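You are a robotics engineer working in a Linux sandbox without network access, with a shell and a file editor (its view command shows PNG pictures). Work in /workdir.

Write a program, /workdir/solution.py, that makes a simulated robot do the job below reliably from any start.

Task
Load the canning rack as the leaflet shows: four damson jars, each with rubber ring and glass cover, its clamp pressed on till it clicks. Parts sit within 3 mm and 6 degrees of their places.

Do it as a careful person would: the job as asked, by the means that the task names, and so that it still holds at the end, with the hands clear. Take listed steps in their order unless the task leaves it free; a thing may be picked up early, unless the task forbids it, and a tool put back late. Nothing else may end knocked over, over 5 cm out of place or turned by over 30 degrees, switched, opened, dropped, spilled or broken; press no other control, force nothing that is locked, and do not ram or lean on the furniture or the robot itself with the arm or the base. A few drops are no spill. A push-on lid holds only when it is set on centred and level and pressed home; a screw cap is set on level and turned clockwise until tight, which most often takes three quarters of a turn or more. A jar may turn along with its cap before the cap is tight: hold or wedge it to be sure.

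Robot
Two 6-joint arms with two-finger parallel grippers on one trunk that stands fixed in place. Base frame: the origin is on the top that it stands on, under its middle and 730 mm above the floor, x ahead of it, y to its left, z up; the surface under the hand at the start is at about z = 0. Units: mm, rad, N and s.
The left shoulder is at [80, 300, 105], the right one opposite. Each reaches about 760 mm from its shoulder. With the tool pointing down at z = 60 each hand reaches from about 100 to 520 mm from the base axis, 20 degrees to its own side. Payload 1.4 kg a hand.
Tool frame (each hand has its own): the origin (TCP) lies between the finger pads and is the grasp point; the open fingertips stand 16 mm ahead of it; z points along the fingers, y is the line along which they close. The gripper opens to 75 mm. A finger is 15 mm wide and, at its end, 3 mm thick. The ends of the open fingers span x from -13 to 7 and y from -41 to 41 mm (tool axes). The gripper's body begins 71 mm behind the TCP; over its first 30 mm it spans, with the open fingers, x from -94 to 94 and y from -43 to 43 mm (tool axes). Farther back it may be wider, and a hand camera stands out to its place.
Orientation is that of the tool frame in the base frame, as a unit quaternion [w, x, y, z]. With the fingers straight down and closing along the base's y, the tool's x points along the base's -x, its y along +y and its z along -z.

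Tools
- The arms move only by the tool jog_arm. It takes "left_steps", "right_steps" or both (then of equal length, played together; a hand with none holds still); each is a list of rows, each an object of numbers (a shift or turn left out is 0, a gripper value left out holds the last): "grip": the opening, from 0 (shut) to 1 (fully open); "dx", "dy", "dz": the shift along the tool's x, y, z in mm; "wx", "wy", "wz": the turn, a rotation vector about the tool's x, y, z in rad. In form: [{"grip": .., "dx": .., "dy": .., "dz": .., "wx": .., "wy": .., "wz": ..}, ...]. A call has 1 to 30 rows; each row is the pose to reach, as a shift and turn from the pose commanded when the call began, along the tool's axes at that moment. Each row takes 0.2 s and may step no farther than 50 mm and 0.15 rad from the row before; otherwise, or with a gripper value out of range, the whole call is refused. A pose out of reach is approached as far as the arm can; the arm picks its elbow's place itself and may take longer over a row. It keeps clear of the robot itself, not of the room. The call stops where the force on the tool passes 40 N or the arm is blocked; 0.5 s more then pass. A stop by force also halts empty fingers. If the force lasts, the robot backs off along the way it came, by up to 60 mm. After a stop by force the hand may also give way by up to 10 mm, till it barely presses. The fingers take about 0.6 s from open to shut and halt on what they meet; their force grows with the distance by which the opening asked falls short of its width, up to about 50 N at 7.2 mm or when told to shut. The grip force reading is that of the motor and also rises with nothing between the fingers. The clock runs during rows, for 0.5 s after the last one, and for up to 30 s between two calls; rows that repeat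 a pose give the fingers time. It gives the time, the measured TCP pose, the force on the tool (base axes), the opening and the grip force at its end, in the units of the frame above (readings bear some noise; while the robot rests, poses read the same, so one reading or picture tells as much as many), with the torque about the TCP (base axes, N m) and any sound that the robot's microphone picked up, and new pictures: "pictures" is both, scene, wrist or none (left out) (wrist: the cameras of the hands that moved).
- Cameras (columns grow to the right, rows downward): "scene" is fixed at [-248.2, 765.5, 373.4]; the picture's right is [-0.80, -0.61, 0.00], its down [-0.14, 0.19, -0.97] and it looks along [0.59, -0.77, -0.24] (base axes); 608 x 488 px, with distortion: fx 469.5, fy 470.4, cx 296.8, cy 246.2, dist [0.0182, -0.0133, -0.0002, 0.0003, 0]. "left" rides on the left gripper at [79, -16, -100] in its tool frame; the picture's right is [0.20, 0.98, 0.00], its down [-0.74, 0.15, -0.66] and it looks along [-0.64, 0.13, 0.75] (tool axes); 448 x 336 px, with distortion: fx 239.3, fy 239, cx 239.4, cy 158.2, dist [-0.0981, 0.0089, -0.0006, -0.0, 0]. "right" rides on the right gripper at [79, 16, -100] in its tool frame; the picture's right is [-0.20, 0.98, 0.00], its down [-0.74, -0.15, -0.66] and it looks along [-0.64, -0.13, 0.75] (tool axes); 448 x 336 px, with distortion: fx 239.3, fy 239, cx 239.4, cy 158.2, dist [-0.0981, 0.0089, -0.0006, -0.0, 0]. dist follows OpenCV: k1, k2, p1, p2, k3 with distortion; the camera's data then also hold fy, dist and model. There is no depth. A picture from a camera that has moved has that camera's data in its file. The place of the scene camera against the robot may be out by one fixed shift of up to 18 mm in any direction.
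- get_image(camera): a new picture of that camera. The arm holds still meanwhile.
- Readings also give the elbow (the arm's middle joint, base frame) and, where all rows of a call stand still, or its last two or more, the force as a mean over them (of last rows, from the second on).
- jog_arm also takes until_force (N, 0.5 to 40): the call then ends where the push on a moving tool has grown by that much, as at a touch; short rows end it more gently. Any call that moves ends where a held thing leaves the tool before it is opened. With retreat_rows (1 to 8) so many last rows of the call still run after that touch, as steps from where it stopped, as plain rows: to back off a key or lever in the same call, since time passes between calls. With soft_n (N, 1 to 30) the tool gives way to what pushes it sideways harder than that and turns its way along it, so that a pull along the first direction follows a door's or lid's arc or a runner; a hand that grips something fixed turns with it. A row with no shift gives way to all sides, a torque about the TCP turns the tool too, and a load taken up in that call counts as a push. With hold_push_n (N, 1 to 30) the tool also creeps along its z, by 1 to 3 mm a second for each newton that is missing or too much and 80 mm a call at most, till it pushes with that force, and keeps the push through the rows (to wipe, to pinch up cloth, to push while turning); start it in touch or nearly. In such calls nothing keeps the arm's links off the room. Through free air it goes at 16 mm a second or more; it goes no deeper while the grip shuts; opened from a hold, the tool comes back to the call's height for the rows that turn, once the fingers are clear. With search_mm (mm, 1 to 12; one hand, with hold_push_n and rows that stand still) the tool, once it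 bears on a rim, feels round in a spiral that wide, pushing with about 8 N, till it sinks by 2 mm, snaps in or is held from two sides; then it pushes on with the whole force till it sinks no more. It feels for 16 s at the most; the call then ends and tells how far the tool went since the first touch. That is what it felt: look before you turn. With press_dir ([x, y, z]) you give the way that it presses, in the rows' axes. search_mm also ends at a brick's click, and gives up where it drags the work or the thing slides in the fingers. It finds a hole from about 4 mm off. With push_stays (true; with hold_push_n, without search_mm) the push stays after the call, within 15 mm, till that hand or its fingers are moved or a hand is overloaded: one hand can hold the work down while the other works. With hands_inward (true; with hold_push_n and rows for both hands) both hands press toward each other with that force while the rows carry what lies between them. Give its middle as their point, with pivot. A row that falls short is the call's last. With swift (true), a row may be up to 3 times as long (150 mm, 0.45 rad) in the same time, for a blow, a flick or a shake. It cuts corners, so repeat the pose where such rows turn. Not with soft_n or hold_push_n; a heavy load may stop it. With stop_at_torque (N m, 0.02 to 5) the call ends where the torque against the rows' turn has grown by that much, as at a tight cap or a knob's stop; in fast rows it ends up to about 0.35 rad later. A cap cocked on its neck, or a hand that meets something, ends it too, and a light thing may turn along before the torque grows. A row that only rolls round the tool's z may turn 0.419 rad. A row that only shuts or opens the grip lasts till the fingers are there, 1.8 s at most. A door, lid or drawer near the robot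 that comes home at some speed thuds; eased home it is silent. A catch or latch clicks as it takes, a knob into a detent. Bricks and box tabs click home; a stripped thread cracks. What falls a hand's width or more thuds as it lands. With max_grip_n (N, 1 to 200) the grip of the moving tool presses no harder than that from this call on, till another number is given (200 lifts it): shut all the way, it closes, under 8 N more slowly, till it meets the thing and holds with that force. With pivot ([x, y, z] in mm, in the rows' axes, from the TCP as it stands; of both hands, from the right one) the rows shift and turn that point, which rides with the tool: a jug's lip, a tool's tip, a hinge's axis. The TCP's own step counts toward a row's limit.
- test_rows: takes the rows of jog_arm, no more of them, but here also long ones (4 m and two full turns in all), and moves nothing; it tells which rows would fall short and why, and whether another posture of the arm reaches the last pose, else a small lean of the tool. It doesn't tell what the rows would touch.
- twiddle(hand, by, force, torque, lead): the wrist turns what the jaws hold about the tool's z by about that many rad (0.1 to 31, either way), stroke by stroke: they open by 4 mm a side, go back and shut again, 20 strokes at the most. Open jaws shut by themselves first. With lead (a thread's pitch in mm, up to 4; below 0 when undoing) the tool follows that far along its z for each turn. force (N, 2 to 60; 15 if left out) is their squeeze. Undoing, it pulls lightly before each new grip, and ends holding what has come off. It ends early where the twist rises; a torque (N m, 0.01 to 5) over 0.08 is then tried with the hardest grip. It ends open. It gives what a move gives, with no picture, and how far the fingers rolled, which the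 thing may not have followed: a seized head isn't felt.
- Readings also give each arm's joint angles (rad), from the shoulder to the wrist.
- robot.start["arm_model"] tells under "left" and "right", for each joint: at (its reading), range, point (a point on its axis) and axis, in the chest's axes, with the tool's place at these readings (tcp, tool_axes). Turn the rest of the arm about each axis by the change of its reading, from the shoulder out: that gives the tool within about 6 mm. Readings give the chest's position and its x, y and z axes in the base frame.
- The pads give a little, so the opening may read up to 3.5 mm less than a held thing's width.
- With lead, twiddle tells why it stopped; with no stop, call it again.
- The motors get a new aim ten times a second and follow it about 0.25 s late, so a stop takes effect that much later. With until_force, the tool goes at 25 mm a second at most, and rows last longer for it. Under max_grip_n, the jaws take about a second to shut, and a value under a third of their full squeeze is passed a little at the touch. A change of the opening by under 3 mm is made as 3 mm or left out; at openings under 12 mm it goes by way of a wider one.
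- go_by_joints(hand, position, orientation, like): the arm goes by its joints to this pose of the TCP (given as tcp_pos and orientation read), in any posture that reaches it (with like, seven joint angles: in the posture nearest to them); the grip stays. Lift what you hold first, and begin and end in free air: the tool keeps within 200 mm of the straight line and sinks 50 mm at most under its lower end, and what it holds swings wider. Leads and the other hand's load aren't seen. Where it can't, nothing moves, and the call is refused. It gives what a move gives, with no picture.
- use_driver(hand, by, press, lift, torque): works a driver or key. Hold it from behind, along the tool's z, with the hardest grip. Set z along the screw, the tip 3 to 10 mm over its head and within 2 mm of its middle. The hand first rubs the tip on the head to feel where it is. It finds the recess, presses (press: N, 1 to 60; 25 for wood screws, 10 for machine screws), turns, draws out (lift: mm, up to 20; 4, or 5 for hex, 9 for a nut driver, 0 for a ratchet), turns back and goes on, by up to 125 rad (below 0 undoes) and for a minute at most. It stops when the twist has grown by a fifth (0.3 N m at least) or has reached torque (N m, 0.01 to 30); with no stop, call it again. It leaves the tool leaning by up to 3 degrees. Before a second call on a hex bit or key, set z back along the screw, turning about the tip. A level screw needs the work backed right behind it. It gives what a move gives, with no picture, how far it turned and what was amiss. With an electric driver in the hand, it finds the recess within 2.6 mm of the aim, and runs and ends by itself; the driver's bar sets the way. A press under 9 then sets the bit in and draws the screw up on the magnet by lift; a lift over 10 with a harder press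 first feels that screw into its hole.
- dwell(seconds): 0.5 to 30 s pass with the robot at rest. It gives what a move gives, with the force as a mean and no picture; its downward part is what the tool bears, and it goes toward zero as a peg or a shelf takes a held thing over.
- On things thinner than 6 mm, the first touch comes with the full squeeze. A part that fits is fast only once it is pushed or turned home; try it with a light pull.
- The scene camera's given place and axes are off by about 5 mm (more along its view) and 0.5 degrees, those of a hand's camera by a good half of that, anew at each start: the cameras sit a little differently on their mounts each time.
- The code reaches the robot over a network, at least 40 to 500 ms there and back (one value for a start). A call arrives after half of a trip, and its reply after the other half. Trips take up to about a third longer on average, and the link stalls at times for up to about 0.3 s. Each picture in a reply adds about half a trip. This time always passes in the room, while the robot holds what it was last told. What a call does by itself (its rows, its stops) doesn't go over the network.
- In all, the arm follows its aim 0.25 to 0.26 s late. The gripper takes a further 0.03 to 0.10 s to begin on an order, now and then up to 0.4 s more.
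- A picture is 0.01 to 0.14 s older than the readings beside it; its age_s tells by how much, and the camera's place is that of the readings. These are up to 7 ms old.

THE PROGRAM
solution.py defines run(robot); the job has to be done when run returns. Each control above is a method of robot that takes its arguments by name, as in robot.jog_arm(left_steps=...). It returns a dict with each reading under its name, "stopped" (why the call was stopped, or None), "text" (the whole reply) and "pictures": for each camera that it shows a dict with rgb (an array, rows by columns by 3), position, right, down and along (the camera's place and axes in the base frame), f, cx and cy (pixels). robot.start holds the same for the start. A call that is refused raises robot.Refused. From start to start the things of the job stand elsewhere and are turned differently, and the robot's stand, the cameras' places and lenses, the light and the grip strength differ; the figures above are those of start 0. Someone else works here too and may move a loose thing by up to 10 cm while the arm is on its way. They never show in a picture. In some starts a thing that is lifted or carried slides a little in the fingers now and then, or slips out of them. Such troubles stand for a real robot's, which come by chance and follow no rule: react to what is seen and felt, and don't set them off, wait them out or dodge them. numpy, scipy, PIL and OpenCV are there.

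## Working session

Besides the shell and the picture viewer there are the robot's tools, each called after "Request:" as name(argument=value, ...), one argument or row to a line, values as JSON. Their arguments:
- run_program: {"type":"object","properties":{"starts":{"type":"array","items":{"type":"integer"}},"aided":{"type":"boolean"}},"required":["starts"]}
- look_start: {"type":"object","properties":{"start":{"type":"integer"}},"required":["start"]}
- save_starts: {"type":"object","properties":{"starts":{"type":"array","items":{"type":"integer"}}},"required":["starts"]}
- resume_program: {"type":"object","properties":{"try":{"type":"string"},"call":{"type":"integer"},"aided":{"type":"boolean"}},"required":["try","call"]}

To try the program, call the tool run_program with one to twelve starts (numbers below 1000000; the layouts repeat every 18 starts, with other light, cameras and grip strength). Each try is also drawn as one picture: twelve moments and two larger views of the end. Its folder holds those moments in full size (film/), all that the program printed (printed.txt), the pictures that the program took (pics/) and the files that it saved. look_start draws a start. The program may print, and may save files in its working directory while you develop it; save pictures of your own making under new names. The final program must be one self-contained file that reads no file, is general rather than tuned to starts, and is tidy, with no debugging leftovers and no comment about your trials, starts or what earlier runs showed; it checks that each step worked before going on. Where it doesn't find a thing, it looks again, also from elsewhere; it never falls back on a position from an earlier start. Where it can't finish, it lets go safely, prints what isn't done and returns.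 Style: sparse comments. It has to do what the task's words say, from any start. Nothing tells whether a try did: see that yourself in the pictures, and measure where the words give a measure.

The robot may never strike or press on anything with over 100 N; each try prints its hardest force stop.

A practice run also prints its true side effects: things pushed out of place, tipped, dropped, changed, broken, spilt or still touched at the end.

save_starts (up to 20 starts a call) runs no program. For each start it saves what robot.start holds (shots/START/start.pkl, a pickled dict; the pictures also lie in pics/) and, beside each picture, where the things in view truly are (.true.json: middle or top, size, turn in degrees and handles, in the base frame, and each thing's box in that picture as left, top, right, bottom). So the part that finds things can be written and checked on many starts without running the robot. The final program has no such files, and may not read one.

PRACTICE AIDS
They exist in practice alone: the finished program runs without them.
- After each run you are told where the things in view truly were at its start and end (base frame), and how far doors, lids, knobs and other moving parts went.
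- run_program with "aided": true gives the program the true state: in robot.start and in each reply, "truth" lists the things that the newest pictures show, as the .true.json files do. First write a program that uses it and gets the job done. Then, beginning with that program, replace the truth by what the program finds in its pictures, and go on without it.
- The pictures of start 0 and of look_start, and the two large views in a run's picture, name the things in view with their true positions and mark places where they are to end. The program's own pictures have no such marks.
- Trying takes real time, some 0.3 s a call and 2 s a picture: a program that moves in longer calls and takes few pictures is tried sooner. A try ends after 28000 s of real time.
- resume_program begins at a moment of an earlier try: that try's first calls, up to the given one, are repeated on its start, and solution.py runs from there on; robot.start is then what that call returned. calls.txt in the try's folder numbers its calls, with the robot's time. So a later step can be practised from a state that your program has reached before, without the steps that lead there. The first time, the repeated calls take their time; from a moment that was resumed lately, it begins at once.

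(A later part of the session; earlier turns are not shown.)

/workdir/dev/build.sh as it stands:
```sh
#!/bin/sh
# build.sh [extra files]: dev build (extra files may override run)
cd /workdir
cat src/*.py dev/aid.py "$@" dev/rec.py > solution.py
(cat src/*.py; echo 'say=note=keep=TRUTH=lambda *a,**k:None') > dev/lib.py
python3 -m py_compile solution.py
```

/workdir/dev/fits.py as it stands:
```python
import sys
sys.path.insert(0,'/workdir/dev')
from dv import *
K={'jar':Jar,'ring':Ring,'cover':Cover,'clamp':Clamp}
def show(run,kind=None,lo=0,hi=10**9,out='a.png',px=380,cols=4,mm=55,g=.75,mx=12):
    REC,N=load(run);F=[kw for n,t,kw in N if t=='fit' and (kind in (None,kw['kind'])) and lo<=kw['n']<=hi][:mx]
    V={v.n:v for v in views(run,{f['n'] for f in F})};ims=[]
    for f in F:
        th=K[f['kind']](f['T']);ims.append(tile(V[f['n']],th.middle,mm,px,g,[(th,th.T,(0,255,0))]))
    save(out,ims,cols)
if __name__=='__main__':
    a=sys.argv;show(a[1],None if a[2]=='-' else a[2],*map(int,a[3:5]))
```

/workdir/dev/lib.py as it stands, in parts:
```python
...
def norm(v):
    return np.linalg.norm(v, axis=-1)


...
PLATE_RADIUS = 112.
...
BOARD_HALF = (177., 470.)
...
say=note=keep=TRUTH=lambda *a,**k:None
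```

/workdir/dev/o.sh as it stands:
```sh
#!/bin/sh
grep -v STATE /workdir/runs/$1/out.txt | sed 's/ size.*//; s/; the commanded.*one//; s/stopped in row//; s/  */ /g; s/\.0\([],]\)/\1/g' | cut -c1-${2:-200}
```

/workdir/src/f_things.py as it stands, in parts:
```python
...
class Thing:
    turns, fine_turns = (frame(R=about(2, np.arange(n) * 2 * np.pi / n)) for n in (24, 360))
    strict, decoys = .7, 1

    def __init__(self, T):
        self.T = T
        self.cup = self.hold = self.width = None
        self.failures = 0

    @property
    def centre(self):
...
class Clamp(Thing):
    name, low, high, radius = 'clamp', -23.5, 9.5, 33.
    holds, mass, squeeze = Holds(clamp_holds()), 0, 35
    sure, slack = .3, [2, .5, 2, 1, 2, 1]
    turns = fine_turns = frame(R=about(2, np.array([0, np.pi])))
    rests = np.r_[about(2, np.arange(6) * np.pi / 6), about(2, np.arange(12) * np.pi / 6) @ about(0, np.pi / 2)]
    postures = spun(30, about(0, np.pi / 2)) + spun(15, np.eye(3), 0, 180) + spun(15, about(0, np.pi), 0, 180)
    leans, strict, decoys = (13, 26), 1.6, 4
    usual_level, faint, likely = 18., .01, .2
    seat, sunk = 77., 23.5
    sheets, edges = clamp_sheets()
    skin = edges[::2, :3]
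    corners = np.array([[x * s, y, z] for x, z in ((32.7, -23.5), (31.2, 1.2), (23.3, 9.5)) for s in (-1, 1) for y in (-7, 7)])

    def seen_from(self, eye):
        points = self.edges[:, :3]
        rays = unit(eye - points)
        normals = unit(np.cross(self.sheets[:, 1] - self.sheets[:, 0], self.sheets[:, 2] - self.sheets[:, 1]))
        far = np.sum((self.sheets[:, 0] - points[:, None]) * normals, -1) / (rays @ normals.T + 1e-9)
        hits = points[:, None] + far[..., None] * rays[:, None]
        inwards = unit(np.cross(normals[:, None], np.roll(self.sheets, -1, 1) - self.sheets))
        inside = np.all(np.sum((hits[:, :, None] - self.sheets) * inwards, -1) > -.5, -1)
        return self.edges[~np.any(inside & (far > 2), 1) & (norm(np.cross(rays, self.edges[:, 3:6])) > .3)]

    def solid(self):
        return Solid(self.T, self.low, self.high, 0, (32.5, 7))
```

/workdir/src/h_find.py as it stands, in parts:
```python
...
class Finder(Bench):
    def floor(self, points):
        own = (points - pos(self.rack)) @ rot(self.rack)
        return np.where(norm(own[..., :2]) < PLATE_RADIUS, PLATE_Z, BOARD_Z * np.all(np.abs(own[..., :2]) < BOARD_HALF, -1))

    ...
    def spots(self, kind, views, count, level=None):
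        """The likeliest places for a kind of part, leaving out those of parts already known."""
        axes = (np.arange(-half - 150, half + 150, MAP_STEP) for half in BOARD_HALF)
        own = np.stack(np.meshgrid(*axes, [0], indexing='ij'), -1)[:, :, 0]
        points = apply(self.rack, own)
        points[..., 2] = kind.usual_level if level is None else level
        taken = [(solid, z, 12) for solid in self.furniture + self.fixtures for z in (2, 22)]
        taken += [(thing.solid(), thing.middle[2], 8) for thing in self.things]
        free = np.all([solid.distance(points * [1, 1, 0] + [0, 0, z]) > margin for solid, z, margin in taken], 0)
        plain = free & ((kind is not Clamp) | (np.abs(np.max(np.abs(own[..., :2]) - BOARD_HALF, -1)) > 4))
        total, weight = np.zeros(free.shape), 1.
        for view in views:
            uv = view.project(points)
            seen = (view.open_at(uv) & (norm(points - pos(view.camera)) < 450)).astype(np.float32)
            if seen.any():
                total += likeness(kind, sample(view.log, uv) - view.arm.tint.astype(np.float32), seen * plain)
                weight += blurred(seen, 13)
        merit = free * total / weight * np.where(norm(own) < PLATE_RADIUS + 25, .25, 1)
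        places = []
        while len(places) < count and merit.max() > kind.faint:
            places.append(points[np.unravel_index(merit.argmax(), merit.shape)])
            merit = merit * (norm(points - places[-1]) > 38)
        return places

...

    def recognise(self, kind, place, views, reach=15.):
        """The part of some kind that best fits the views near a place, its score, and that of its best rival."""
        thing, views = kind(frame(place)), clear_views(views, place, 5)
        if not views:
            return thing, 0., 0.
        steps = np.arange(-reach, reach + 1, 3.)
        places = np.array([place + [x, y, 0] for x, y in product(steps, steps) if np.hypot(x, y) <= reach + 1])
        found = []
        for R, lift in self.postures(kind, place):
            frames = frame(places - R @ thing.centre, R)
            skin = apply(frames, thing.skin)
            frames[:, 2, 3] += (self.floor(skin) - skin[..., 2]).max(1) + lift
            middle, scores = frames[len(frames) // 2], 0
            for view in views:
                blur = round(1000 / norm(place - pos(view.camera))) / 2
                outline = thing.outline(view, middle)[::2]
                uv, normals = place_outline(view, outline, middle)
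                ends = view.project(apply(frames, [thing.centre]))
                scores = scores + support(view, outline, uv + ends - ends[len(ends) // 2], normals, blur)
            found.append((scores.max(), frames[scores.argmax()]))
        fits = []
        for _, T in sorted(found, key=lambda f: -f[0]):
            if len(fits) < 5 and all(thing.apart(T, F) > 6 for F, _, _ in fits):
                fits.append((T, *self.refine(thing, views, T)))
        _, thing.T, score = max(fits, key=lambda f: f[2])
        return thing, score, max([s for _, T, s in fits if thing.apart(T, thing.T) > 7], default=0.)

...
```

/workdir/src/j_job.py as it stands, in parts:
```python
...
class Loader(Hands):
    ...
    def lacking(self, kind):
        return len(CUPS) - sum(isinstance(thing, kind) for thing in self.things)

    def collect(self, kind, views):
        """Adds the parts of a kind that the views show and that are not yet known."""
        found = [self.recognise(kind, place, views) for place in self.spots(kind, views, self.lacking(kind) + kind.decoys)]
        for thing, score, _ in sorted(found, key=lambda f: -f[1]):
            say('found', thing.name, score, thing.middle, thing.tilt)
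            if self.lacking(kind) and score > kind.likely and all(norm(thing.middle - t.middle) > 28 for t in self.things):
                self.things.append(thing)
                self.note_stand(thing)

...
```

View /workdir/v/a.png

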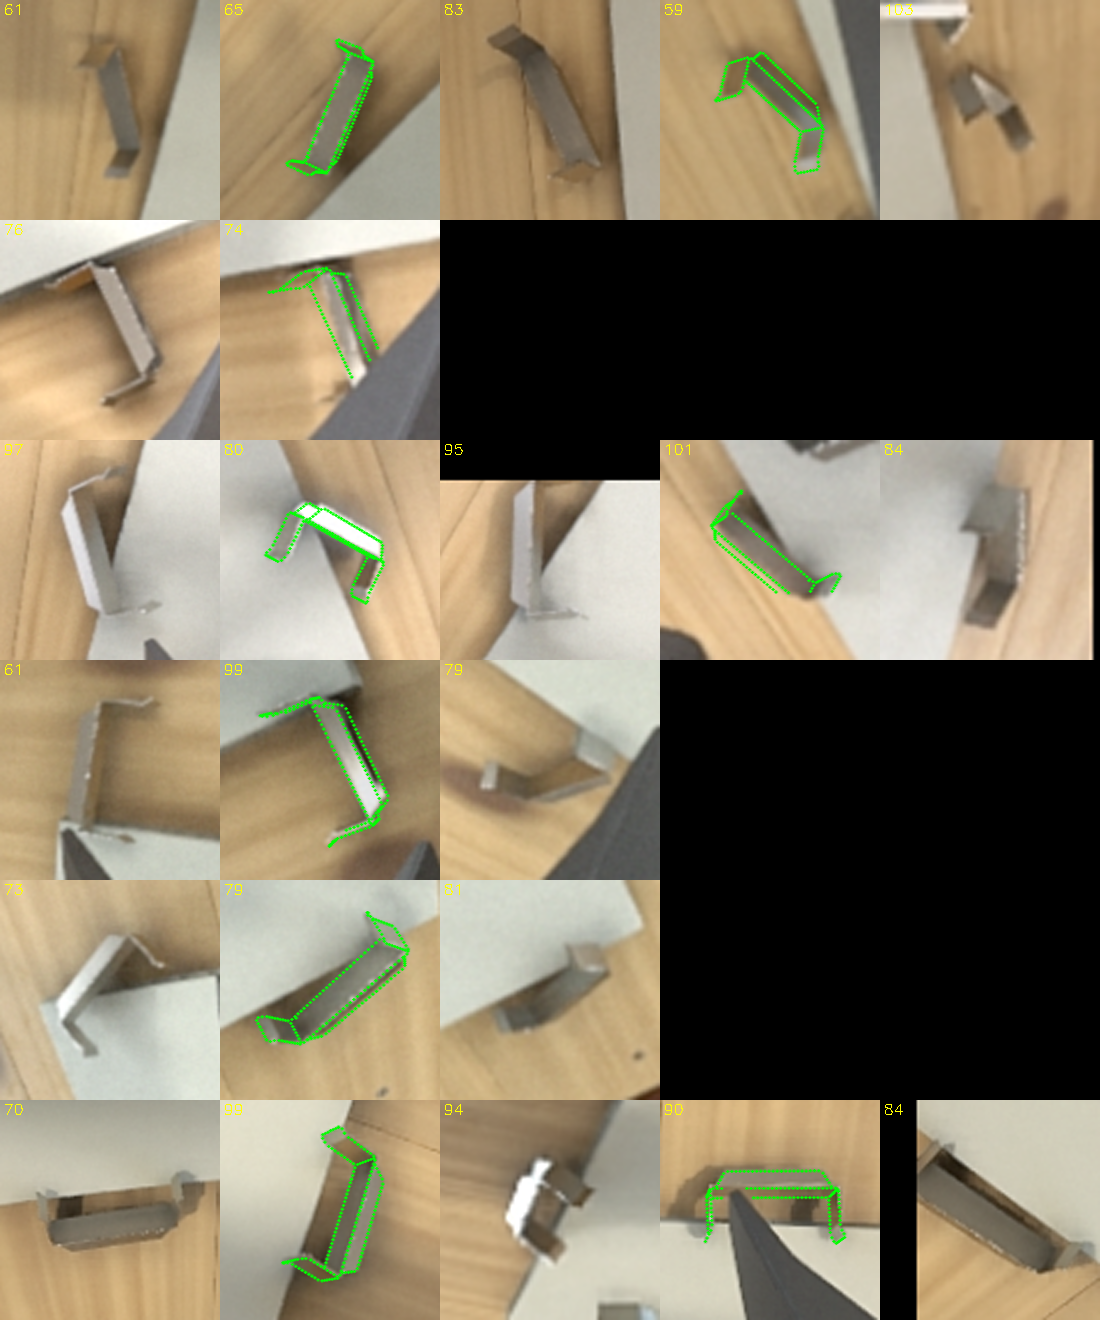

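```bash
cd /workdir && python3 - <<'E'
p='src/h_find.py';s=open(p).read()
s=s.replace("BOARD_Z * np.all(np.abs(own[..., :2]) < BOARD_HALF, -1))","BOARD_Z * np.all(np.abs(own[..., :2]) + 4 < BOARD_HALF, -1))")
s=s.replace("""        plain = free & ((kind is not Clamp) | (np.abs(np.max(np.abs(own[..., :2]) - BOARD_HALF, -1)) > 4))
""","""        beyond = np.max(np.abs(own[..., :2]) - BOARD_HALF, -1)
        plain = free & ((kind is not Clamp) | (np.abs(beyond) > 4))
""")
s=s.replace("merit = free * total / weight * np.where(norm(own) < PLATE_RADIUS + 25, .25, 1)","merit = free * (beyond < 125) * total / weight * np.where(norm(own) < PLATE_RADIUS + 25, .25, 1)")
s=s.replace("def recognise(self, kind, place, views, reach=15.):","def recognise(self, kind, place, views, reach):")
open(p,'w').write(s)
p='src/f_things.py';s=open(p).read()
s=s.replace("strict, decoys = .7, 1","strict, decoys, reach = .7, 1, 15")
s=s.replace("leans, strict, decoys = (13, 26), 1.6, 4","leans, strict, decoys, reach = (13, 26), 1.6, 6, 24")
s=s.replace("usual_level, faint, likely = 18., .01, .2","usual_level, faint, likely = 18., .01, .25")
open(p,'w').write(s)
p='src/j_job.py';s=open(p).read()
s=s.replace("found = [self.recognise(kind, place, views) for place in self.spots(kind, views, self.lacking(kind) + kind.decoys)]","places = self.spots(kind, views, self.lacking(kind) + kind.decoys)\n        found = [self.recognise(kind, place, views, kind.reach) for place in places]")
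s=s.replace("all(norm(thing.middle - t.middle) > 28 for t in self.things)","all(norm(thing.middle - t.middle) > 34 for t in self.things)")
s=s.replace("say('found', thing.name, score, thing.middle, thing.tilt)","if score > kind.likely - .05: say('found', thing.name, score, thing.middle, thing.tilt)")
open(p,'w').write(s)
E
sh dev/build.sh
(python3 dev/p19.py 029_start18 029_start21 029_start23 029_start25 029_start26 > /tmp/a.txt 2>&1 &  python3 dev/p19.py 029_start27 029_start28 029_start29 029_start30 029_start32 > /tmp/b.txt 2>&1; wait); cat /tmp/a.txt /tmp/b.txt | sed 's/|jar.*|clamp//'
```

```text
start18 26s 8  .46 .46 .42 .36 .29X- .22X-
start21 28s 8  .55 .48 .37 .22X-
start23 19s 8  .54 .51(e10 t-0)- .46 .37
start25 29s 8  .46 .46 .46 .38 .28X- .24X- .20X-
start26 28s 6  .45(e2 t-6) .40 .35 .31 .28X-
start27 25s 8  .54(e6 t23) .50 .50- .39 .38 .37- .22X- .20(e23 t-1)-
start28 23s 8  .50 .42 .39(e2 t4) .33 .28X- .24X-
start29 28s 8  .53 .50- .46 .42- .35 .33 .25(e10 t0)-
start30 27s 8  .53 .46 .43 .37 .26X- .23X-
start32 31s 8  .46 .45 .44 .21(e3 t-8)-
```

Request:
run_program(
  starts=[2,4,7,13],
  aided=true,
)

```text
start 2: the program ran to its end; ended at 3776 s after 2252 calls; force stops 0; side effects: none; picture: runs/030_start2/film.png
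truly, at the start (base frame, mm): damson jar middle [147.0, 124.0, 28.0], turned 91.0 degrees; rubber sealing ring middle [292.0, -190.0, 27.0], turned -90.0 degrees; glass jar cover middle [292.0, 395.0, 29.0], turned -90.0 degrees; rubber sealing ring middle [292.0, -285.0, 27.0], turned -90.0 degrees; glass jar cover middle [392.0, 395.0, 29.0], turned -90.0 degrees; damson jar middle [392.0, 195.0, 47.0], turned -81.0 degrees; rubber sealing ring middle [392.0, -190.0, 27.0], turned -90.0 degrees; glass jar cover middle [492.0, 295.0, 29.0], turned -90.0 degrees; damson jar middle [369.0, 305.0, 47.0], turned -69.0 degrees; rubber sealing ring middle [392.0, -285.0, 27.0], turned -90.0 degrees; glass jar cover middle [492.0, 195.0, 29.0], turned -90.0 degrees; spring clamp middle [237.0, -346.0, 19.0], turned 150.0 degrees; spring clamp middle [491.0, -453.0, 19.0], turned 135.0 degrees; spring clamp middle [503.0, -146.0, 19.0], turned -173.0 degrees; spring clamp middle [516.0, -299.0, 19.0], turned -179.0 degrees; canning leaflet middle [651.0, 355.0, 133.0], turned -90.0 degrees
truly, at the end (base frame, mm): damson jar middle [325.0, -53.0, 53.0], turned -178.0 degrees; rubber sealing ring middle [430.0, 51.0, 83.0], turned 3.0 degrees; glass jar cover middle [326.0, 53.0, 90.0], turned -179.0 degrees; damson jar middle [428.0, -53.0, 53.0], turned -99.0 degrees; rubber sealing ring middle [292.0, -287.0, 27.0], turned -90.0 degrees; glass jar cover middle [427.0, -53.0, 90.0], turned -143.0 degrees; damson jar middle [430.0, 51.0, 53.0], turned -95.0 degrees; rubber sealing ring middle [429.0, -53.0, 83.0], turned 37.0 degrees; glass jar cover middle [430.0, 52.0, 90.0], turned -124.0 degrees; damson jar middle [325.0, 53.0, 53.0], turned -113.0 degrees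; rubber sealing ring middle [325.0, 53.0, 83.0], turned 16.0 degrees; glass jar cover middle [430.0, 50.0, 101.0], turned -108.0 degrees; spring clamp middle [363.0, 299.0, 29.0], turned 90.0 degrees; spring clamp middle [428.0, -53.0, 88.0], turned 89.0 degrees; spring clamp middle [325.0, 53.0, 88.0], turned 91.0 degrees; spring clamp middle [392.0, 194.0, 29.0], turned -120.0 degrees
Not done: cup 4 lacks its ring and what goes on it (no ring was found).
Not done: cup 1 lacks its clamp and what goes on it (the clamp did not go home).

start 4: the program ran to its end; ended at 2678 s after 1434 calls; force stops 4, the hardest at 81 N; side effects: none; picture: runs/030_start4/film.png
truly, at the start (base frame, mm): damson jar middle [180.0, -7.0, 35.0], turned -149.0 degrees; rubber sealing ring middle [292.0, -190.0, 27.0], turned -90.0 degrees; glass jar cover middle [292.0, 395.0, 29.0], turned -90.0 degrees; damson jar middle [257.0, 281.0, 47.0], turned 175.0 degrees; rubber sealing ring middle [292.0, -285.0, 27.0], turned -90.0 degrees; glass jar cover middle [392.0, 395.0, 29.0], turned -90.0 degrees; damson jar middle [392.0, 195.0, 47.0], turned -81.0 degrees; rubber sealing ring middle [392.0, -190.0, 27.0], turned -90.0 degrees; glass jar cover middle [492.0, 295.0, 29.0], turned -90.0 degrees; damson jar middle [392.0, 295.0, 47.0], turned -69.0 degrees; rubber sealing ring middle [392.0, -285.0, 27.0], turned -90.0 degrees; glass jar cover middle [492.0, 195.0, 29.0], turned -90.0 degrees; spring clamp middle [163.0, -159.0, 7.0], turned -85.0 degrees; spring clamp middle [366.0, -432.0, 19.0], turned 76.0 degrees; spring clamp middle [446.0, -416.0, 19.0], turned -12.0 degrees; spring clamp middle [485.0, -362.0, 19.0], turned -151.0 degrees
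truly, at the end (base frame, mm): damson jar middle [428.0, -52.0, 53.0], turned 179.0 degrees; rubber sealing ring middle [297.0, -195.0, 26.0], turned -92.0 degrees; glass jar cover middle [292.0, 395.0, 29.0], turned -90.0 degrees; damson jar middle [326.0, -52.0, 53.0], turned 102.0 degrees; rubber sealing ring middle [428.0, 51.0, 83.0], turned -4.0 degrees; glass jar cover middle [326.0, 52.0, 90.0], turned -148.0 degrees; damson jar middle [429.0, 51.0, 53.0], turned -101.0 degrees; rubber sealing ring middle [326.0, 52.0, 83.0], turned 12.0 degrees; glass jar cover middle [428.0, 51.0, 90.0], turned -109.0 degrees; damson jar middle [326.0, 52.0, 53.0], turned -128.0 degrees; rubber sealing ring middle [428.0, -51.0, 83.0], turned -31.0 degrees; glass jar cover middle [428.0, -53.0, 90.0], turned -121.0 degrees; spring clamp middle [429.0, 51.0, 88.0], turned 91.0 degrees; spring clamp middle [428.0, -52.0, 88.0], turned -90.0 degrees; spring clamp middle [290.0, 117.0, 29.0], turned -109.0 degrees; spring clamp middle [326.0, 52.0, 88.0], turned 89.0 degrees
Not done: cup 4 lacks its ring and what goes on it (no ring was found).

start 7: the program ran to its end; ended at 4293 s after 2152 calls; force stops 0; side effects: none; picture: runs/030_start7/film.png
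truly, at the start (base frame, mm): damson jar middle [184.0, 11.0, 35.0], turned 73.0 degrees; rubber sealing ring middle [292.0, -290.0, 27.0], turned -90.0 degrees; glass jar cover middle [292.0, 295.0, 29.0], turned -90.0 degrees; damson jar middle [273.0, 108.0, 47.0], turned -178.0 degrees; rubber sealing ring middle [292.0, -385.0, 27.0], turned -90.0 degrees; glass jar cover middle [392.0, 295.0, 29.0], turned -90.0 degrees; damson jar middle [494.0, 285.0, 47.0], turned -146.0 degrees; rubber sealing ring middle [392.0, -290.0, 27.0], turned -90.0 degrees; glass jar cover middle [492.0, 195.0, 29.0], turned -90.0 degrees; damson jar middle [397.0, 70.0, 47.0], turned 14.0 degrees; rubber sealing ring middle [392.0, -385.0, 27.0], turned -90.0 degrees; glass jar cover middle [492.0, 95.0, 29.0], turned -90.0 degrees; spring clamp middle [192.0, -203.0, 14.0], turned -42.0 degrees; spring clamp middle [447.0, -310.0, 19.0], turned 87.0 degrees; spring clamp middle [496.0, -540.0, 19.0], turned 20.0 degrees; spring clamp middle [536.0, -298.0, 19.0], turned -151.0 degrees
truly, at the end (base frame, mm): damson jar middle [429.0, -57.0, 58.0], turned -2.0 degrees; rubber sealing ring middle [430.0, -86.0, 66.0], turned -26.0 degrees; glass jar cover middle [323.0, -49.0, 90.0], turned 165.0 degrees; damson jar middle [428.0, -152.0, 53.0], turned 138.0 degrees; rubber sealing ring middle [293.0, -386.0, 27.0], turned -90.0 degrees; glass jar cover middle [528.0, 62.0, 18.0], turned 34.0 degrees; damson jar middle [325.0, -151.0, 53.0], turned 133.0 degrees; rubber sealing ring middle [429.0, -152.0, 83.0], turned -29.0 degrees; glass jar cover middle [431.0, -93.0, 68.0], turned -178.0 degrees; damson jar middle [324.0, -49.0, 53.0], turned -17.0 degrees; rubber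 sealing ring middle [324.0, -49.0, 83.0], turned -172.0 degrees; glass jar cover middle [427.0, -152.0, 90.0], turned -44.0 degrees; spring clamp middle [302.0, 109.0, 29.0], turned 150.0 degrees; spring clamp middle [428.0, -152.0, 88.0], turned -90.0 degrees; spring clamp middle [324.0, -49.0, 88.0], turned -89.0 degrees; spring clamp middle [536.0, -298.0, 19.0], turned -151.0 degrees
Not done: cup 4 lacks its ring and what goes on it (no ring was found).
Not done: cup 1 lacks its cover and what goes on it (the cover is not there).

start 13: the program ran to its end; ended at 3082 s after 1737 calls; force stops 0; side effects: none; picture: runs/030_start13/film.png
truly, at the start (base frame, mm): damson jar middle [166.0, 66.0, 35.0], turned -38.0 degrees; rubber sealing ring middle [292.0, -240.0, 27.0], turned -90.0 degrees; glass jar cover middle [292.0, 345.0, 29.0], turned -90.0 degrees; damson jar middle [252.0, 258.0, 47.0], turned 44.0 degrees; rubber sealing ring middle [292.0, -335.0, 27.0], turned -90.0 degrees; glass jar cover middle [392.0, 345.0, 29.0], turned -90.0 degrees; damson jar middle [378.0, 158.0, 47.0], turned 70.0 degrees; rubber sealing ring middle [392.0, -240.0, 27.0], turned -90.0 degrees; glass jar cover middle [492.0, 245.0, 29.0], turned -90.0 degrees; damson jar middle [483.0, 377.0, 47.0], turned -148.0 degrees; rubber sealing ring middle [392.0, -335.0, 27.0], turned -90.0 degrees; glass jar cover middle [492.0, 145.0, 29.0], turned -90.0 degrees; spring clamp middle [194.0, -174.0, 16.0], turned 22.0 degrees; spring clamp middle [488.0, -321.0, 19.0], turned 172.0 degrees; spring clamp middle [531.0, -248.0, 19.0], turned 124.0 degrees; spring clamp middle [390.0, -505.0, 19.0], turned 95.0 degrees
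truly, at the end (base frame, mm): damson jar middle [325.0, -102.0, 53.0], turned -86.0 degrees; rubber sealing ring middle [429.0, -104.0, 83.0], turned 7.0 degrees; glass jar cover middle [324.0, 2.0, 90.0], turned 179.0 degrees; damson jar middle [325.0, 3.0, 53.0], turned -30.0 degrees; rubber sealing ring middle [324.0, 3.0, 83.0], turned 16.0 degrees; glass jar cover middle [427.0, -103.0, 90.0], turned -146.0 degrees; damson jar middle [428.0, -103.0, 53.0], turned 41.0 degrees; rubber sealing ring middle [325.0, -102.0, 83.0], turned 27.0 degrees; glass jar cover middle [433.0, 3.0, 101.0], turned -124.0 degrees; damson jar middle [430.0, 2.0, 53.0], turned 151.0 degrees; rubber sealing ring middle [431.0, 2.0, 83.0], turned -89.0 degrees; glass jar cover middle [431.0, 2.0, 90.0], turned -122.0 degrees; spring clamp middle [428.0, -103.0, 88.0], turned 89.0 degrees; spring clamp middle [302.0, 146.0, 29.0], turned 152.0 degrees; spring clamp middle [499.0, -273.0, 29.0], turned 91.0 degrees; spring clamp middle [325.0, 3.0, 88.0], turned 92.0 degrees
Not done: cup 4 lacks its cover and what goes on it (no cover was found).
Not done: cup 1 lacks its clamp and what goes on it (the clamp did not go home).
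```

```bash
cd /workdir && cp -r src dev/src_v2 && for s in 2 4; do echo == $s; dev/o.sh 030_start$s 150 | grep -E 'TROUBLE|check|inspect (ring|cover)|cpu|Error' ; done
```

```text
== 2
[135] check jar [ 0.23 -0.51 0.31] 0.15 0.52 TRUE [430, 52, 53] t0 y-93.0
[174] check jar [-0. 0.3 0.19] 0.15 0.52 TRUE [430, -51, 53] t0 y-97.0
[213] check jar [ 0.08 0.29 -0.04] 0.75 0.49 TRUE [326, 53, 53] t0 y-113.0
[224] TROUBLE Trouble('the hand met something')
[238] TROUBLE Trouble('the arm was stopped on its way')
[279] check jar [-0.02 -0.29 -0.07] 0.95 0.68 TRUE [325, -53, 53] t0 y-178.0
[288] inspect ring 3 0.66 0.53 [ 293.14 -189.72 27.66] 0.01 TRUE [292, -190, 27] t0 y-90.0
[331] check ring [-0.82 0.26 0.61] 6.14 0.7 TRUE [427, 51, 87] t9 y9.0
[339] check ring [-2.4 -1.02 2.87] 6.46 0.75 TRUE [427, 51, 87] t9 y9.0
[354] check ring [-0.2 0.08 -0.12] 0.34 0.69 TRUE [430, 53, 83] t0 y5.0
[362] inspect ring 3 0.68 0.48 [ 393.47 -190.45 27.46] 0.0 TRUE [392, -190, 27] t0 y-90.0
[418] check ring [0.3 1.51 0.21] 0.72 0.64 TRUE [429, -51, 83] t0 y36.0
[427] inspect ring 3 0.59 0.43 [ 393.24 -284.68 27.82] 0.01 TRUE [392, -285, 27] t0 y-90.0
[486] check ring [-0.3 -0.06 0.06] 1.45 0.68 TRUE [325, 52, 83] t0 y16.0
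[496] inspect ring 3 0.62 0.6 [ 293.35 -284.32 27.6 ] 0.0 TRUE [292, -285, 27] t0 y-90.0
[519] TROUBLE Missing('the ring is not there')
[782] TROUBLE Trouble('no ring was found')
[789] inspect cover 3 0.54 0.48 [494.28 296.75 28.67] 0.0 TRUE [492, 295, 29] t0 y-90.0
[813] check cover [ 0.96 -1.48 0.05] 4.1 0.43 TRUE [429, 52, 90] t0 y-120.0
[820] check cover [ 1.9 -0.64 -0.47] 11.08 0.39 TRUE [429, 52, 90] t0 y-120.0
[834] check cover [ 0.65 -1.69 0.23] 3.52 0.39 TRUE [429, 53, 90] t0 y-120.0
[840] check cover [-0.29 2.73 0.91] 8.33 0.35 TRUE [429, 53, 90] t0 y-120.0
[862] check cover [1.55 1.2 0.2 ] 3.98 0.37 TRUE [429, 53, 90] t0 y-120.0
[869] check cover [ 2.8 -0.4 -0.46] 10.19 0.37 TRUE [429, 53, 90] t0 y-120.0
[886] TROUBLE Trouble('the cover does not sit well')
[920] check cover [ 0.77 -1.91 0.08] 3.81 0.38 TRUE [430, 53, 90] t0 y-135.0
[926] check cover [ 2.72 -2.95 -1.96] 6.14 0.36 TRUE [430, 53, 90] t0 y-135.0
[943] check cover [2.07 0.42 0.17] 4.07 0.38 TRUE [429, 53, 90] t0 y-135.0
[950] check cover [-0.25 2.15 1.09] 7.33 0.41 TRUE [429, 53, 90] t0 y-135.0
[966] check cover [-0.19 -1.55 0.13] 3.42 0.51 TRUE [428, 52, 90] t0 y-135.0
[972] check cover [-0.85 -4.12 -1.92] 4.73 0.32 TRUE [428, 52, 90] t0 y-135.0
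[984] TROUBLE Trouble('the cover does not sit well')
[1016] check cover [-3.49 1.47 -0.42] 2.58 0.71 TRUE [427, 53, 90] t0 y-120.0
[1023] check cover [-3.86 -3.4 2.19] 2.57 0.34 TRUE [427, 53, 90] t0 y-120.0
[1041] check cover [ 0.74 -0.22 -0.08] 3.48 0.49 TRUE [429, 54, 90] t0 y-119.0
[1048] check cover [ 5. 3.12 -1.07] 3.55 0.28 TRUE [429, 54, 90] t0 y-119.0
[1048] TROUBLE Missing('the cover is not in its place')
[1151] inspect cover 3 0.55 0.0 [493.69 196.67 28.73] 0.0 TRUE [492, 195, 29] t0 y-90.0
[1189] check cover [ 2.74 -0.72 0.99] 0.66 0.4 TRUE [429, 53, 90] t0 y-120.0
[1196] check cover [2.48 1.06 7.84] 2.18 0.57 TRUE [430, 52, 101] t0 y-105.0
[1216] check cover [-0.67 -3.42 0.67] 1.15 0.41 TRUE [428, 52, 90] t0 y-120.0
[1223] check cover [-0.52 -0.97 7.96] 3.42 0.69 TRUE [428, 51, 101] t0 y-105.0
[1242] check cover [-0.19 3.44 0.9 ] 1.15 0.3 TRUE [430, 52, 90] t0 y-120.0
[1249] check cover [ 2.38 -2.6 4.89] 5.06 0.49 TRUE [430, 52, 90] t0 y-120.0
[1265] TROUBLE Trouble('the cover does not sit well')
[1306] check cover [ 2.89 -2.08 0.78] 3.15 0.4 TRUE [427, 53, 90] t0 y-119.0
[1312] check cover [-1.34 1.63 6.86] 6.6 0.47 TRUE [427, 53, 101] t0 y-105.0
[1327] check cover [3.44 0.14 0.63] 3.06 0.35 TRUE [427, 52, 90] t0 y-120.0
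[1334] check cover [-1.31 -0.38 7.46] 4.48 0.67 TRUE [427, 51, 101] t0 y-105.0
[1353] check cover [3.67 1.73 1.08] 0.77 0.27 TRUE [427, 51, 90] t0 y-120.0
[1360] check cover [-1.92 -0.82 8.72] 2.58 0.69 TRUE [427, 51, 101] t0 y-105.0
[1376] TROUBLE Trouble('the cover does not sit well')
[1411] check cover [ 1.97 -1.72 0.63] 1.34 0.42 TRUE [428, 51, 90] t0 y-121.0
[1417] inspect cover 3 0.52 0.4 [392.29 396.65 28.88] 0.0 TRUE [392, 395, 29] t0 y-90.0
[1441] check cover [ 0.53 1.57 -0.25] 0.57 0.64 TRUE [430, -52, 90] t0 y-150.0
[1447] inspect cover 3 0.4 0.0 [292.58 396.4 28.83] 0.0 TRUE [292, 395, 29] t0 y-90.0
[1482] check cover [ 1.05 0.26 -0.01] 0.95 0.73 TRUE [326, 52, 90] t0 y-179.0
[1588] TROUBLE Trouble('the clamp did not go home')
[1729] TROUBLE Trouble('the clamp did not go home')
[1864] TROUBLE Trouble('the clamp did not go home')
[1995] TROUBLE Trouble('the clamp did not go home')
[2067] TROUBLE Trouble('the clamp did not go home')
[2146] TROUBLE Trouble('the clamp did not go home')
cpu 191
== 4
[211] check jar [ 0.25 -0.02 0.13] 0.53 0.48 TRUE [430, 52, 53] t0 y-95.0
[241] check jar [ 0.24 -0.59 0.08] 1.14 0.46 TRUE [429, -52, 53] t0 y180.0
[281] check jar [ 0.39 -0.02 0.04] 1.26 0.57 TRUE [326, 52, 53] t0 y-129.0
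[318] check jar [ 0.07 -0.18 -0.06] 1.66 0.48 TRUE [326, -51, 53] t0 y102.0
[326] inspect ring 3 0.8 0.59 [ 294.4 -190.48 27.75] 0.01 TRUE [292, -190, 27] t0 y-90.0
[359] TROUBLE Missing('the fingers missed the ring')
[468] inspect ring 3 0.8 0.51 [ 293.34 -286.48 27.87] 0.0 TRUE [292, -285, 27] t0 y-90.0
[519] check ring [0.92 0.35 1.17] 5.51 0.75 TRUE [429, 52, 86] t5 y1.0
[526] check ring [-0.11 -0.4 2.63] 4.16 0.75 TRUE [429, 52, 86] t5 y1.0
[548] check ring [-5.39 2.06 0.21] 1.19 0.58 TRUE [430, 52, 83] t0 y-1.0
[555] check ring [ 1.16 -1.35 -0.17] 0.82 0.69 TRUE [430, 52, 83] t0 y-1.0
[564] inspect ring 3 0.74 0.5 [ 394.36 -286.57 27.36] 0.0 TRUE [392, -285, 27] t0 y-90.0
[609] check ring [ 2.5 -0.32 0.69] 4.11 0.7 TRUE [430, -53, 86] t7 y-31.0
[616] check ring [ 0.51 -0.65 2.49] 5.66 0.77 TRUE [430, -53, 86] t7 y-31.0
[631] check ring [-0.72 1.21 0.03] 0.52 0.65 TRUE [428, -51, 83] t0 y-31.0
[638] inspect ring 3 0.8 0.63 [ 393.79 -190.93 27.62] 0.0 TRUE [392, -190, 27] t0 y-90.0
[693] check ring [ 1.07 -0.27 0.21] 0.23 0.68 TRUE [326, 52, 83] t0 y11.0
[850] TROUBLE Trouble('no ring was found')
[857] inspect cover 3 0.43 0.35 [492.17 297.38 28.78] 0.0 TRUE [492, 295, 29] t0 y-90.0
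[877] check cover [-2.57 1.15 -0.38] 2.65 0.58 TRUE [429, 53, 90] t0 y-119.0
[885] check cover [-0.82 1.06 1.6 ] 9.6 0.44 TRUE [429, 53, 90] t0 y-119.0
[897] check cover [-2.85 1.53 -0.41] 3.99 0.66 TRUE [428, 52, 90] t0 y-119.0
[903] check cover [-1.4 0.42 -0.94] 5.4 0.51 TRUE [428, 52, 90] t0 y-119.0
[921] check cover [-2.63 1.84 -0.38] 4.05 0.66 TRUE [429, 53, 90] t0 y-120.0
[927] check cover [-3.87 -1.53 1.96] 5.7 0.31 TRUE [429, 53, 90] t0 y-120.0
[940] TROUBLE Trouble('the cover does not sit well')
[977] check cover [-1.94 1.44 -0.21] 3.0 0.59 TRUE [430, 53, 90] t0 y-106.0
[983] inspect cover 3 0.43 0.38 [493.19 197.13 28.19] 0.0 TRUE [492, 195, 29] t0 y-90.0
[1014] check cover [-0.62 -0.38 -0.28] 0.7 0.67 TRUE [429, -53, 90] t0 y-121.0
[1021] inspect cover 3 0.42 0.37 [391.97 398.11 28.61] 0.0 TRUE [392, 395, 29] t0 y-90.0
[1047] check cover [ 2.21 -0.21 -0.03] 4.62 0.48 TRUE [325, 53, 90] t0 y-149.0
[1054] check cover [ 0.97 1.28 -1.18] 6.04 0.41 TRUE [325, 53, 90] t0 y-149.0
[1068] check cover [ 0.93 2.47 -0.15] 1.93 0.53 TRUE [326, 52, 90] t0 y-148.0
[1121] TROUBLE Missing('the fingers missed the clamp')
[1236] TROUBLE Missing('the fingers missed the clamp')
cpu 163
```

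```bash
cd /workdir && dev/o.sh 030_start2 170 | sed -n '/^\[496\]/,/^\[530\]/p' | head -14; echo; dev/o.sh 030_start4 170 | sed -n '/^\[326\]/,/^\[468\]/p' | head -14;  echo; dev/o.sh 030_start7 170 | grep -B7 -A3 -m2 -E 'TROUBLE.*ring'; python3 dev/fits.py 030_start2 cover 810 870
```

```text
[496] inspect ring 3 0.62 0.6 [ 293.35 -284.32 27.6 ] 0.0 TRUE [292, -285, 27] t0 y-90.0
[496] unseat 2.17 right [-0. -1. 0.]
[502] locate ring 0.55 moved [ 0.96 -2.82 0.01] to [ 294.31 -287.14 26.36]
[511] tipped 55.6 TRUE [292, -287, 27] t0 y-90.0
[513] shifted 55.6 [-1.16 0.52 -0.7 ] TRUE [292, -287, 27] t0 y-90.0
[516] leaning [ 294.32 -276.84 27.61] TRUE [292, -287, 27] t0 y-90.0
[516] --- ring [ 294.32 -276.84 27.61] right hold 0 lean 28.0 stop None
[519] locate ring 0.17 moved [-2.64 -4.84 0.32] to [ 291.69 -282.27 26.83]
[519] TROUBLE Missing('the ring is not there')
[782] TROUBLE Trouble('no ring was found')
[782] KEPT
[789] inspect cover 3 0.54 0.48 [494.28 296.75 28.67] 0.0 TRUE [492, 295, 29] t0 y-90.0
[789] --- cover [494.28 296.75 28.67] left hold 2 lean 20.0 stop None
[791] locate cover 0.88 moved [-0.67 0.25 0.03] to [493.61 297. 23.2 ]

[326] inspect ring 3 0.8 0.59 [ 294.4 -190.48 27.75] 0.01 TRUE [292, -190, 27] t0 y-90.0
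[326] unseat 3.61 right [-0. 1. 0.]
[330] locate ring 0.62 moved [-0.42 -1.85 -0.04] to [ 293.97 -192.33 26.46]
[337] tipped 56.6 TRUE [292, -191, 32] t14 y-89.0
[339] shifted 56.6 [-1.91 1.71 0.58] TRUE [290, -199, 33] t15 y-89.0
[342] leaning [ 294.02 -202.63 27.71] TRUE [290, -199, 28] t31 y-87.0
[342] --- ring [ 294.02 -202.63 27.71] right hold 7 lean 30.32 stop None
[345] locate ring 0.71 moved [-1.12 0.41 -0.04] to [ 292.9 -201.63 26.57]
[345] --- ring [ 292.68 -202.19 27.66] right hold 7 lean 31.93 stop None
[347] locate ring 0.6 moved [-0.6 -0.29 0.4 ] to [ 292.3 -201.92 26.96]
[357] shut 0.0 off [-0.95 2.59 0.35] [-0.36 -0.13 -0.01] TRUE [297, -195, 26] t27 y-93.0
[359] TROUBLE Missing('the fingers missed the ring')
[468] inspect ring 3 0.8 0.51 [ 293.34 -286.48 27.87] 0.0 TRUE [292, -285, 27] t0 y-90.0

[411] --- ring [ 291.07 -387.76 28.74] right hold 1 lean 28.52 stop None
[414] locate ring 0.4 moved [ 0.95 -0.64 0.43] to [ 292.6 -388.58 28.08]
[414] --- ring [ 292.13 -388.22 29.18] right hold 0 lean 27.91 stop None
[418] locate ring 0.7 moved [ 1.23 2.9 -0.59] to [ 293.83 -385.68 27.49]
[418] --- ring [ 293.65 -385.49 28.71] right hold 0 lean 12.19 stop None
[420] locate ring 0.82 moved [ 0.44 -0.91 0.12] to [ 294.27 -386.59 27.61]
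[434] shut 0.0 off [-0.14 -1.55 -1.62] [-0.41 0.61 0.07] TRUE [293, -386, 27] t0 y-90.0
[436] TROUBLE Missing('the fingers missed the ring')
[534] inspect ring 3 0.76 0.57 [ 390.83 -290.83 27.59] 0.01 TRUE [392, -290, 27] t0 y-90.0
[534] unseat 2.03 right [0. 1. 0.]
[538] locate ring 0.69 moved [ 2.14 -0.29 0.09] to [ 392.97 -291.12 26.43]
--
[633] locate ring 0.81 moved [ 0.08 -0.46 0.03] to [ 386.53 -381.56 27.53]
[638] shut 4.8 off [-0.08 0.62 -0.2 ] [0.2 0.07 0.37] TRUE [387, -380, 26] t27 y-94.0
[641] in hand 0.59 [-0.46 0.18 0.03] [0.38 1.77 0.55] gap 4.8 at [325.34 -49.04 115.06] TRUE [326, -50, 114] t2 y-173.0
[646] entry True [-0.22 0.13 -0.89] want [325.03 -47.51 91.75] TRUE [326, -48, 95] t3 y-172.0
[648] down [-0.28 0.09 -1.32] [-2.7 -1.3 1.3] TRUE [326, -49, 91] t3 y-172.0
[651] check ring [ 1.94 -0.31 0.24] 1.06 0.7 TRUE [325, -48, 86] t6 y-173.0
[651] KEPT
[814] TROUBLE Trouble('no ring was found')
[814] KEPT
[821] inspect cover 3 0.46 0.0 [492.4 195.47 28.37] 0.0 TRUE [492, 195, 29] t0 y-90.0
[821] --- cover [492.4 195.47 28.37] left hold 2 lean 20.0 stop None
```

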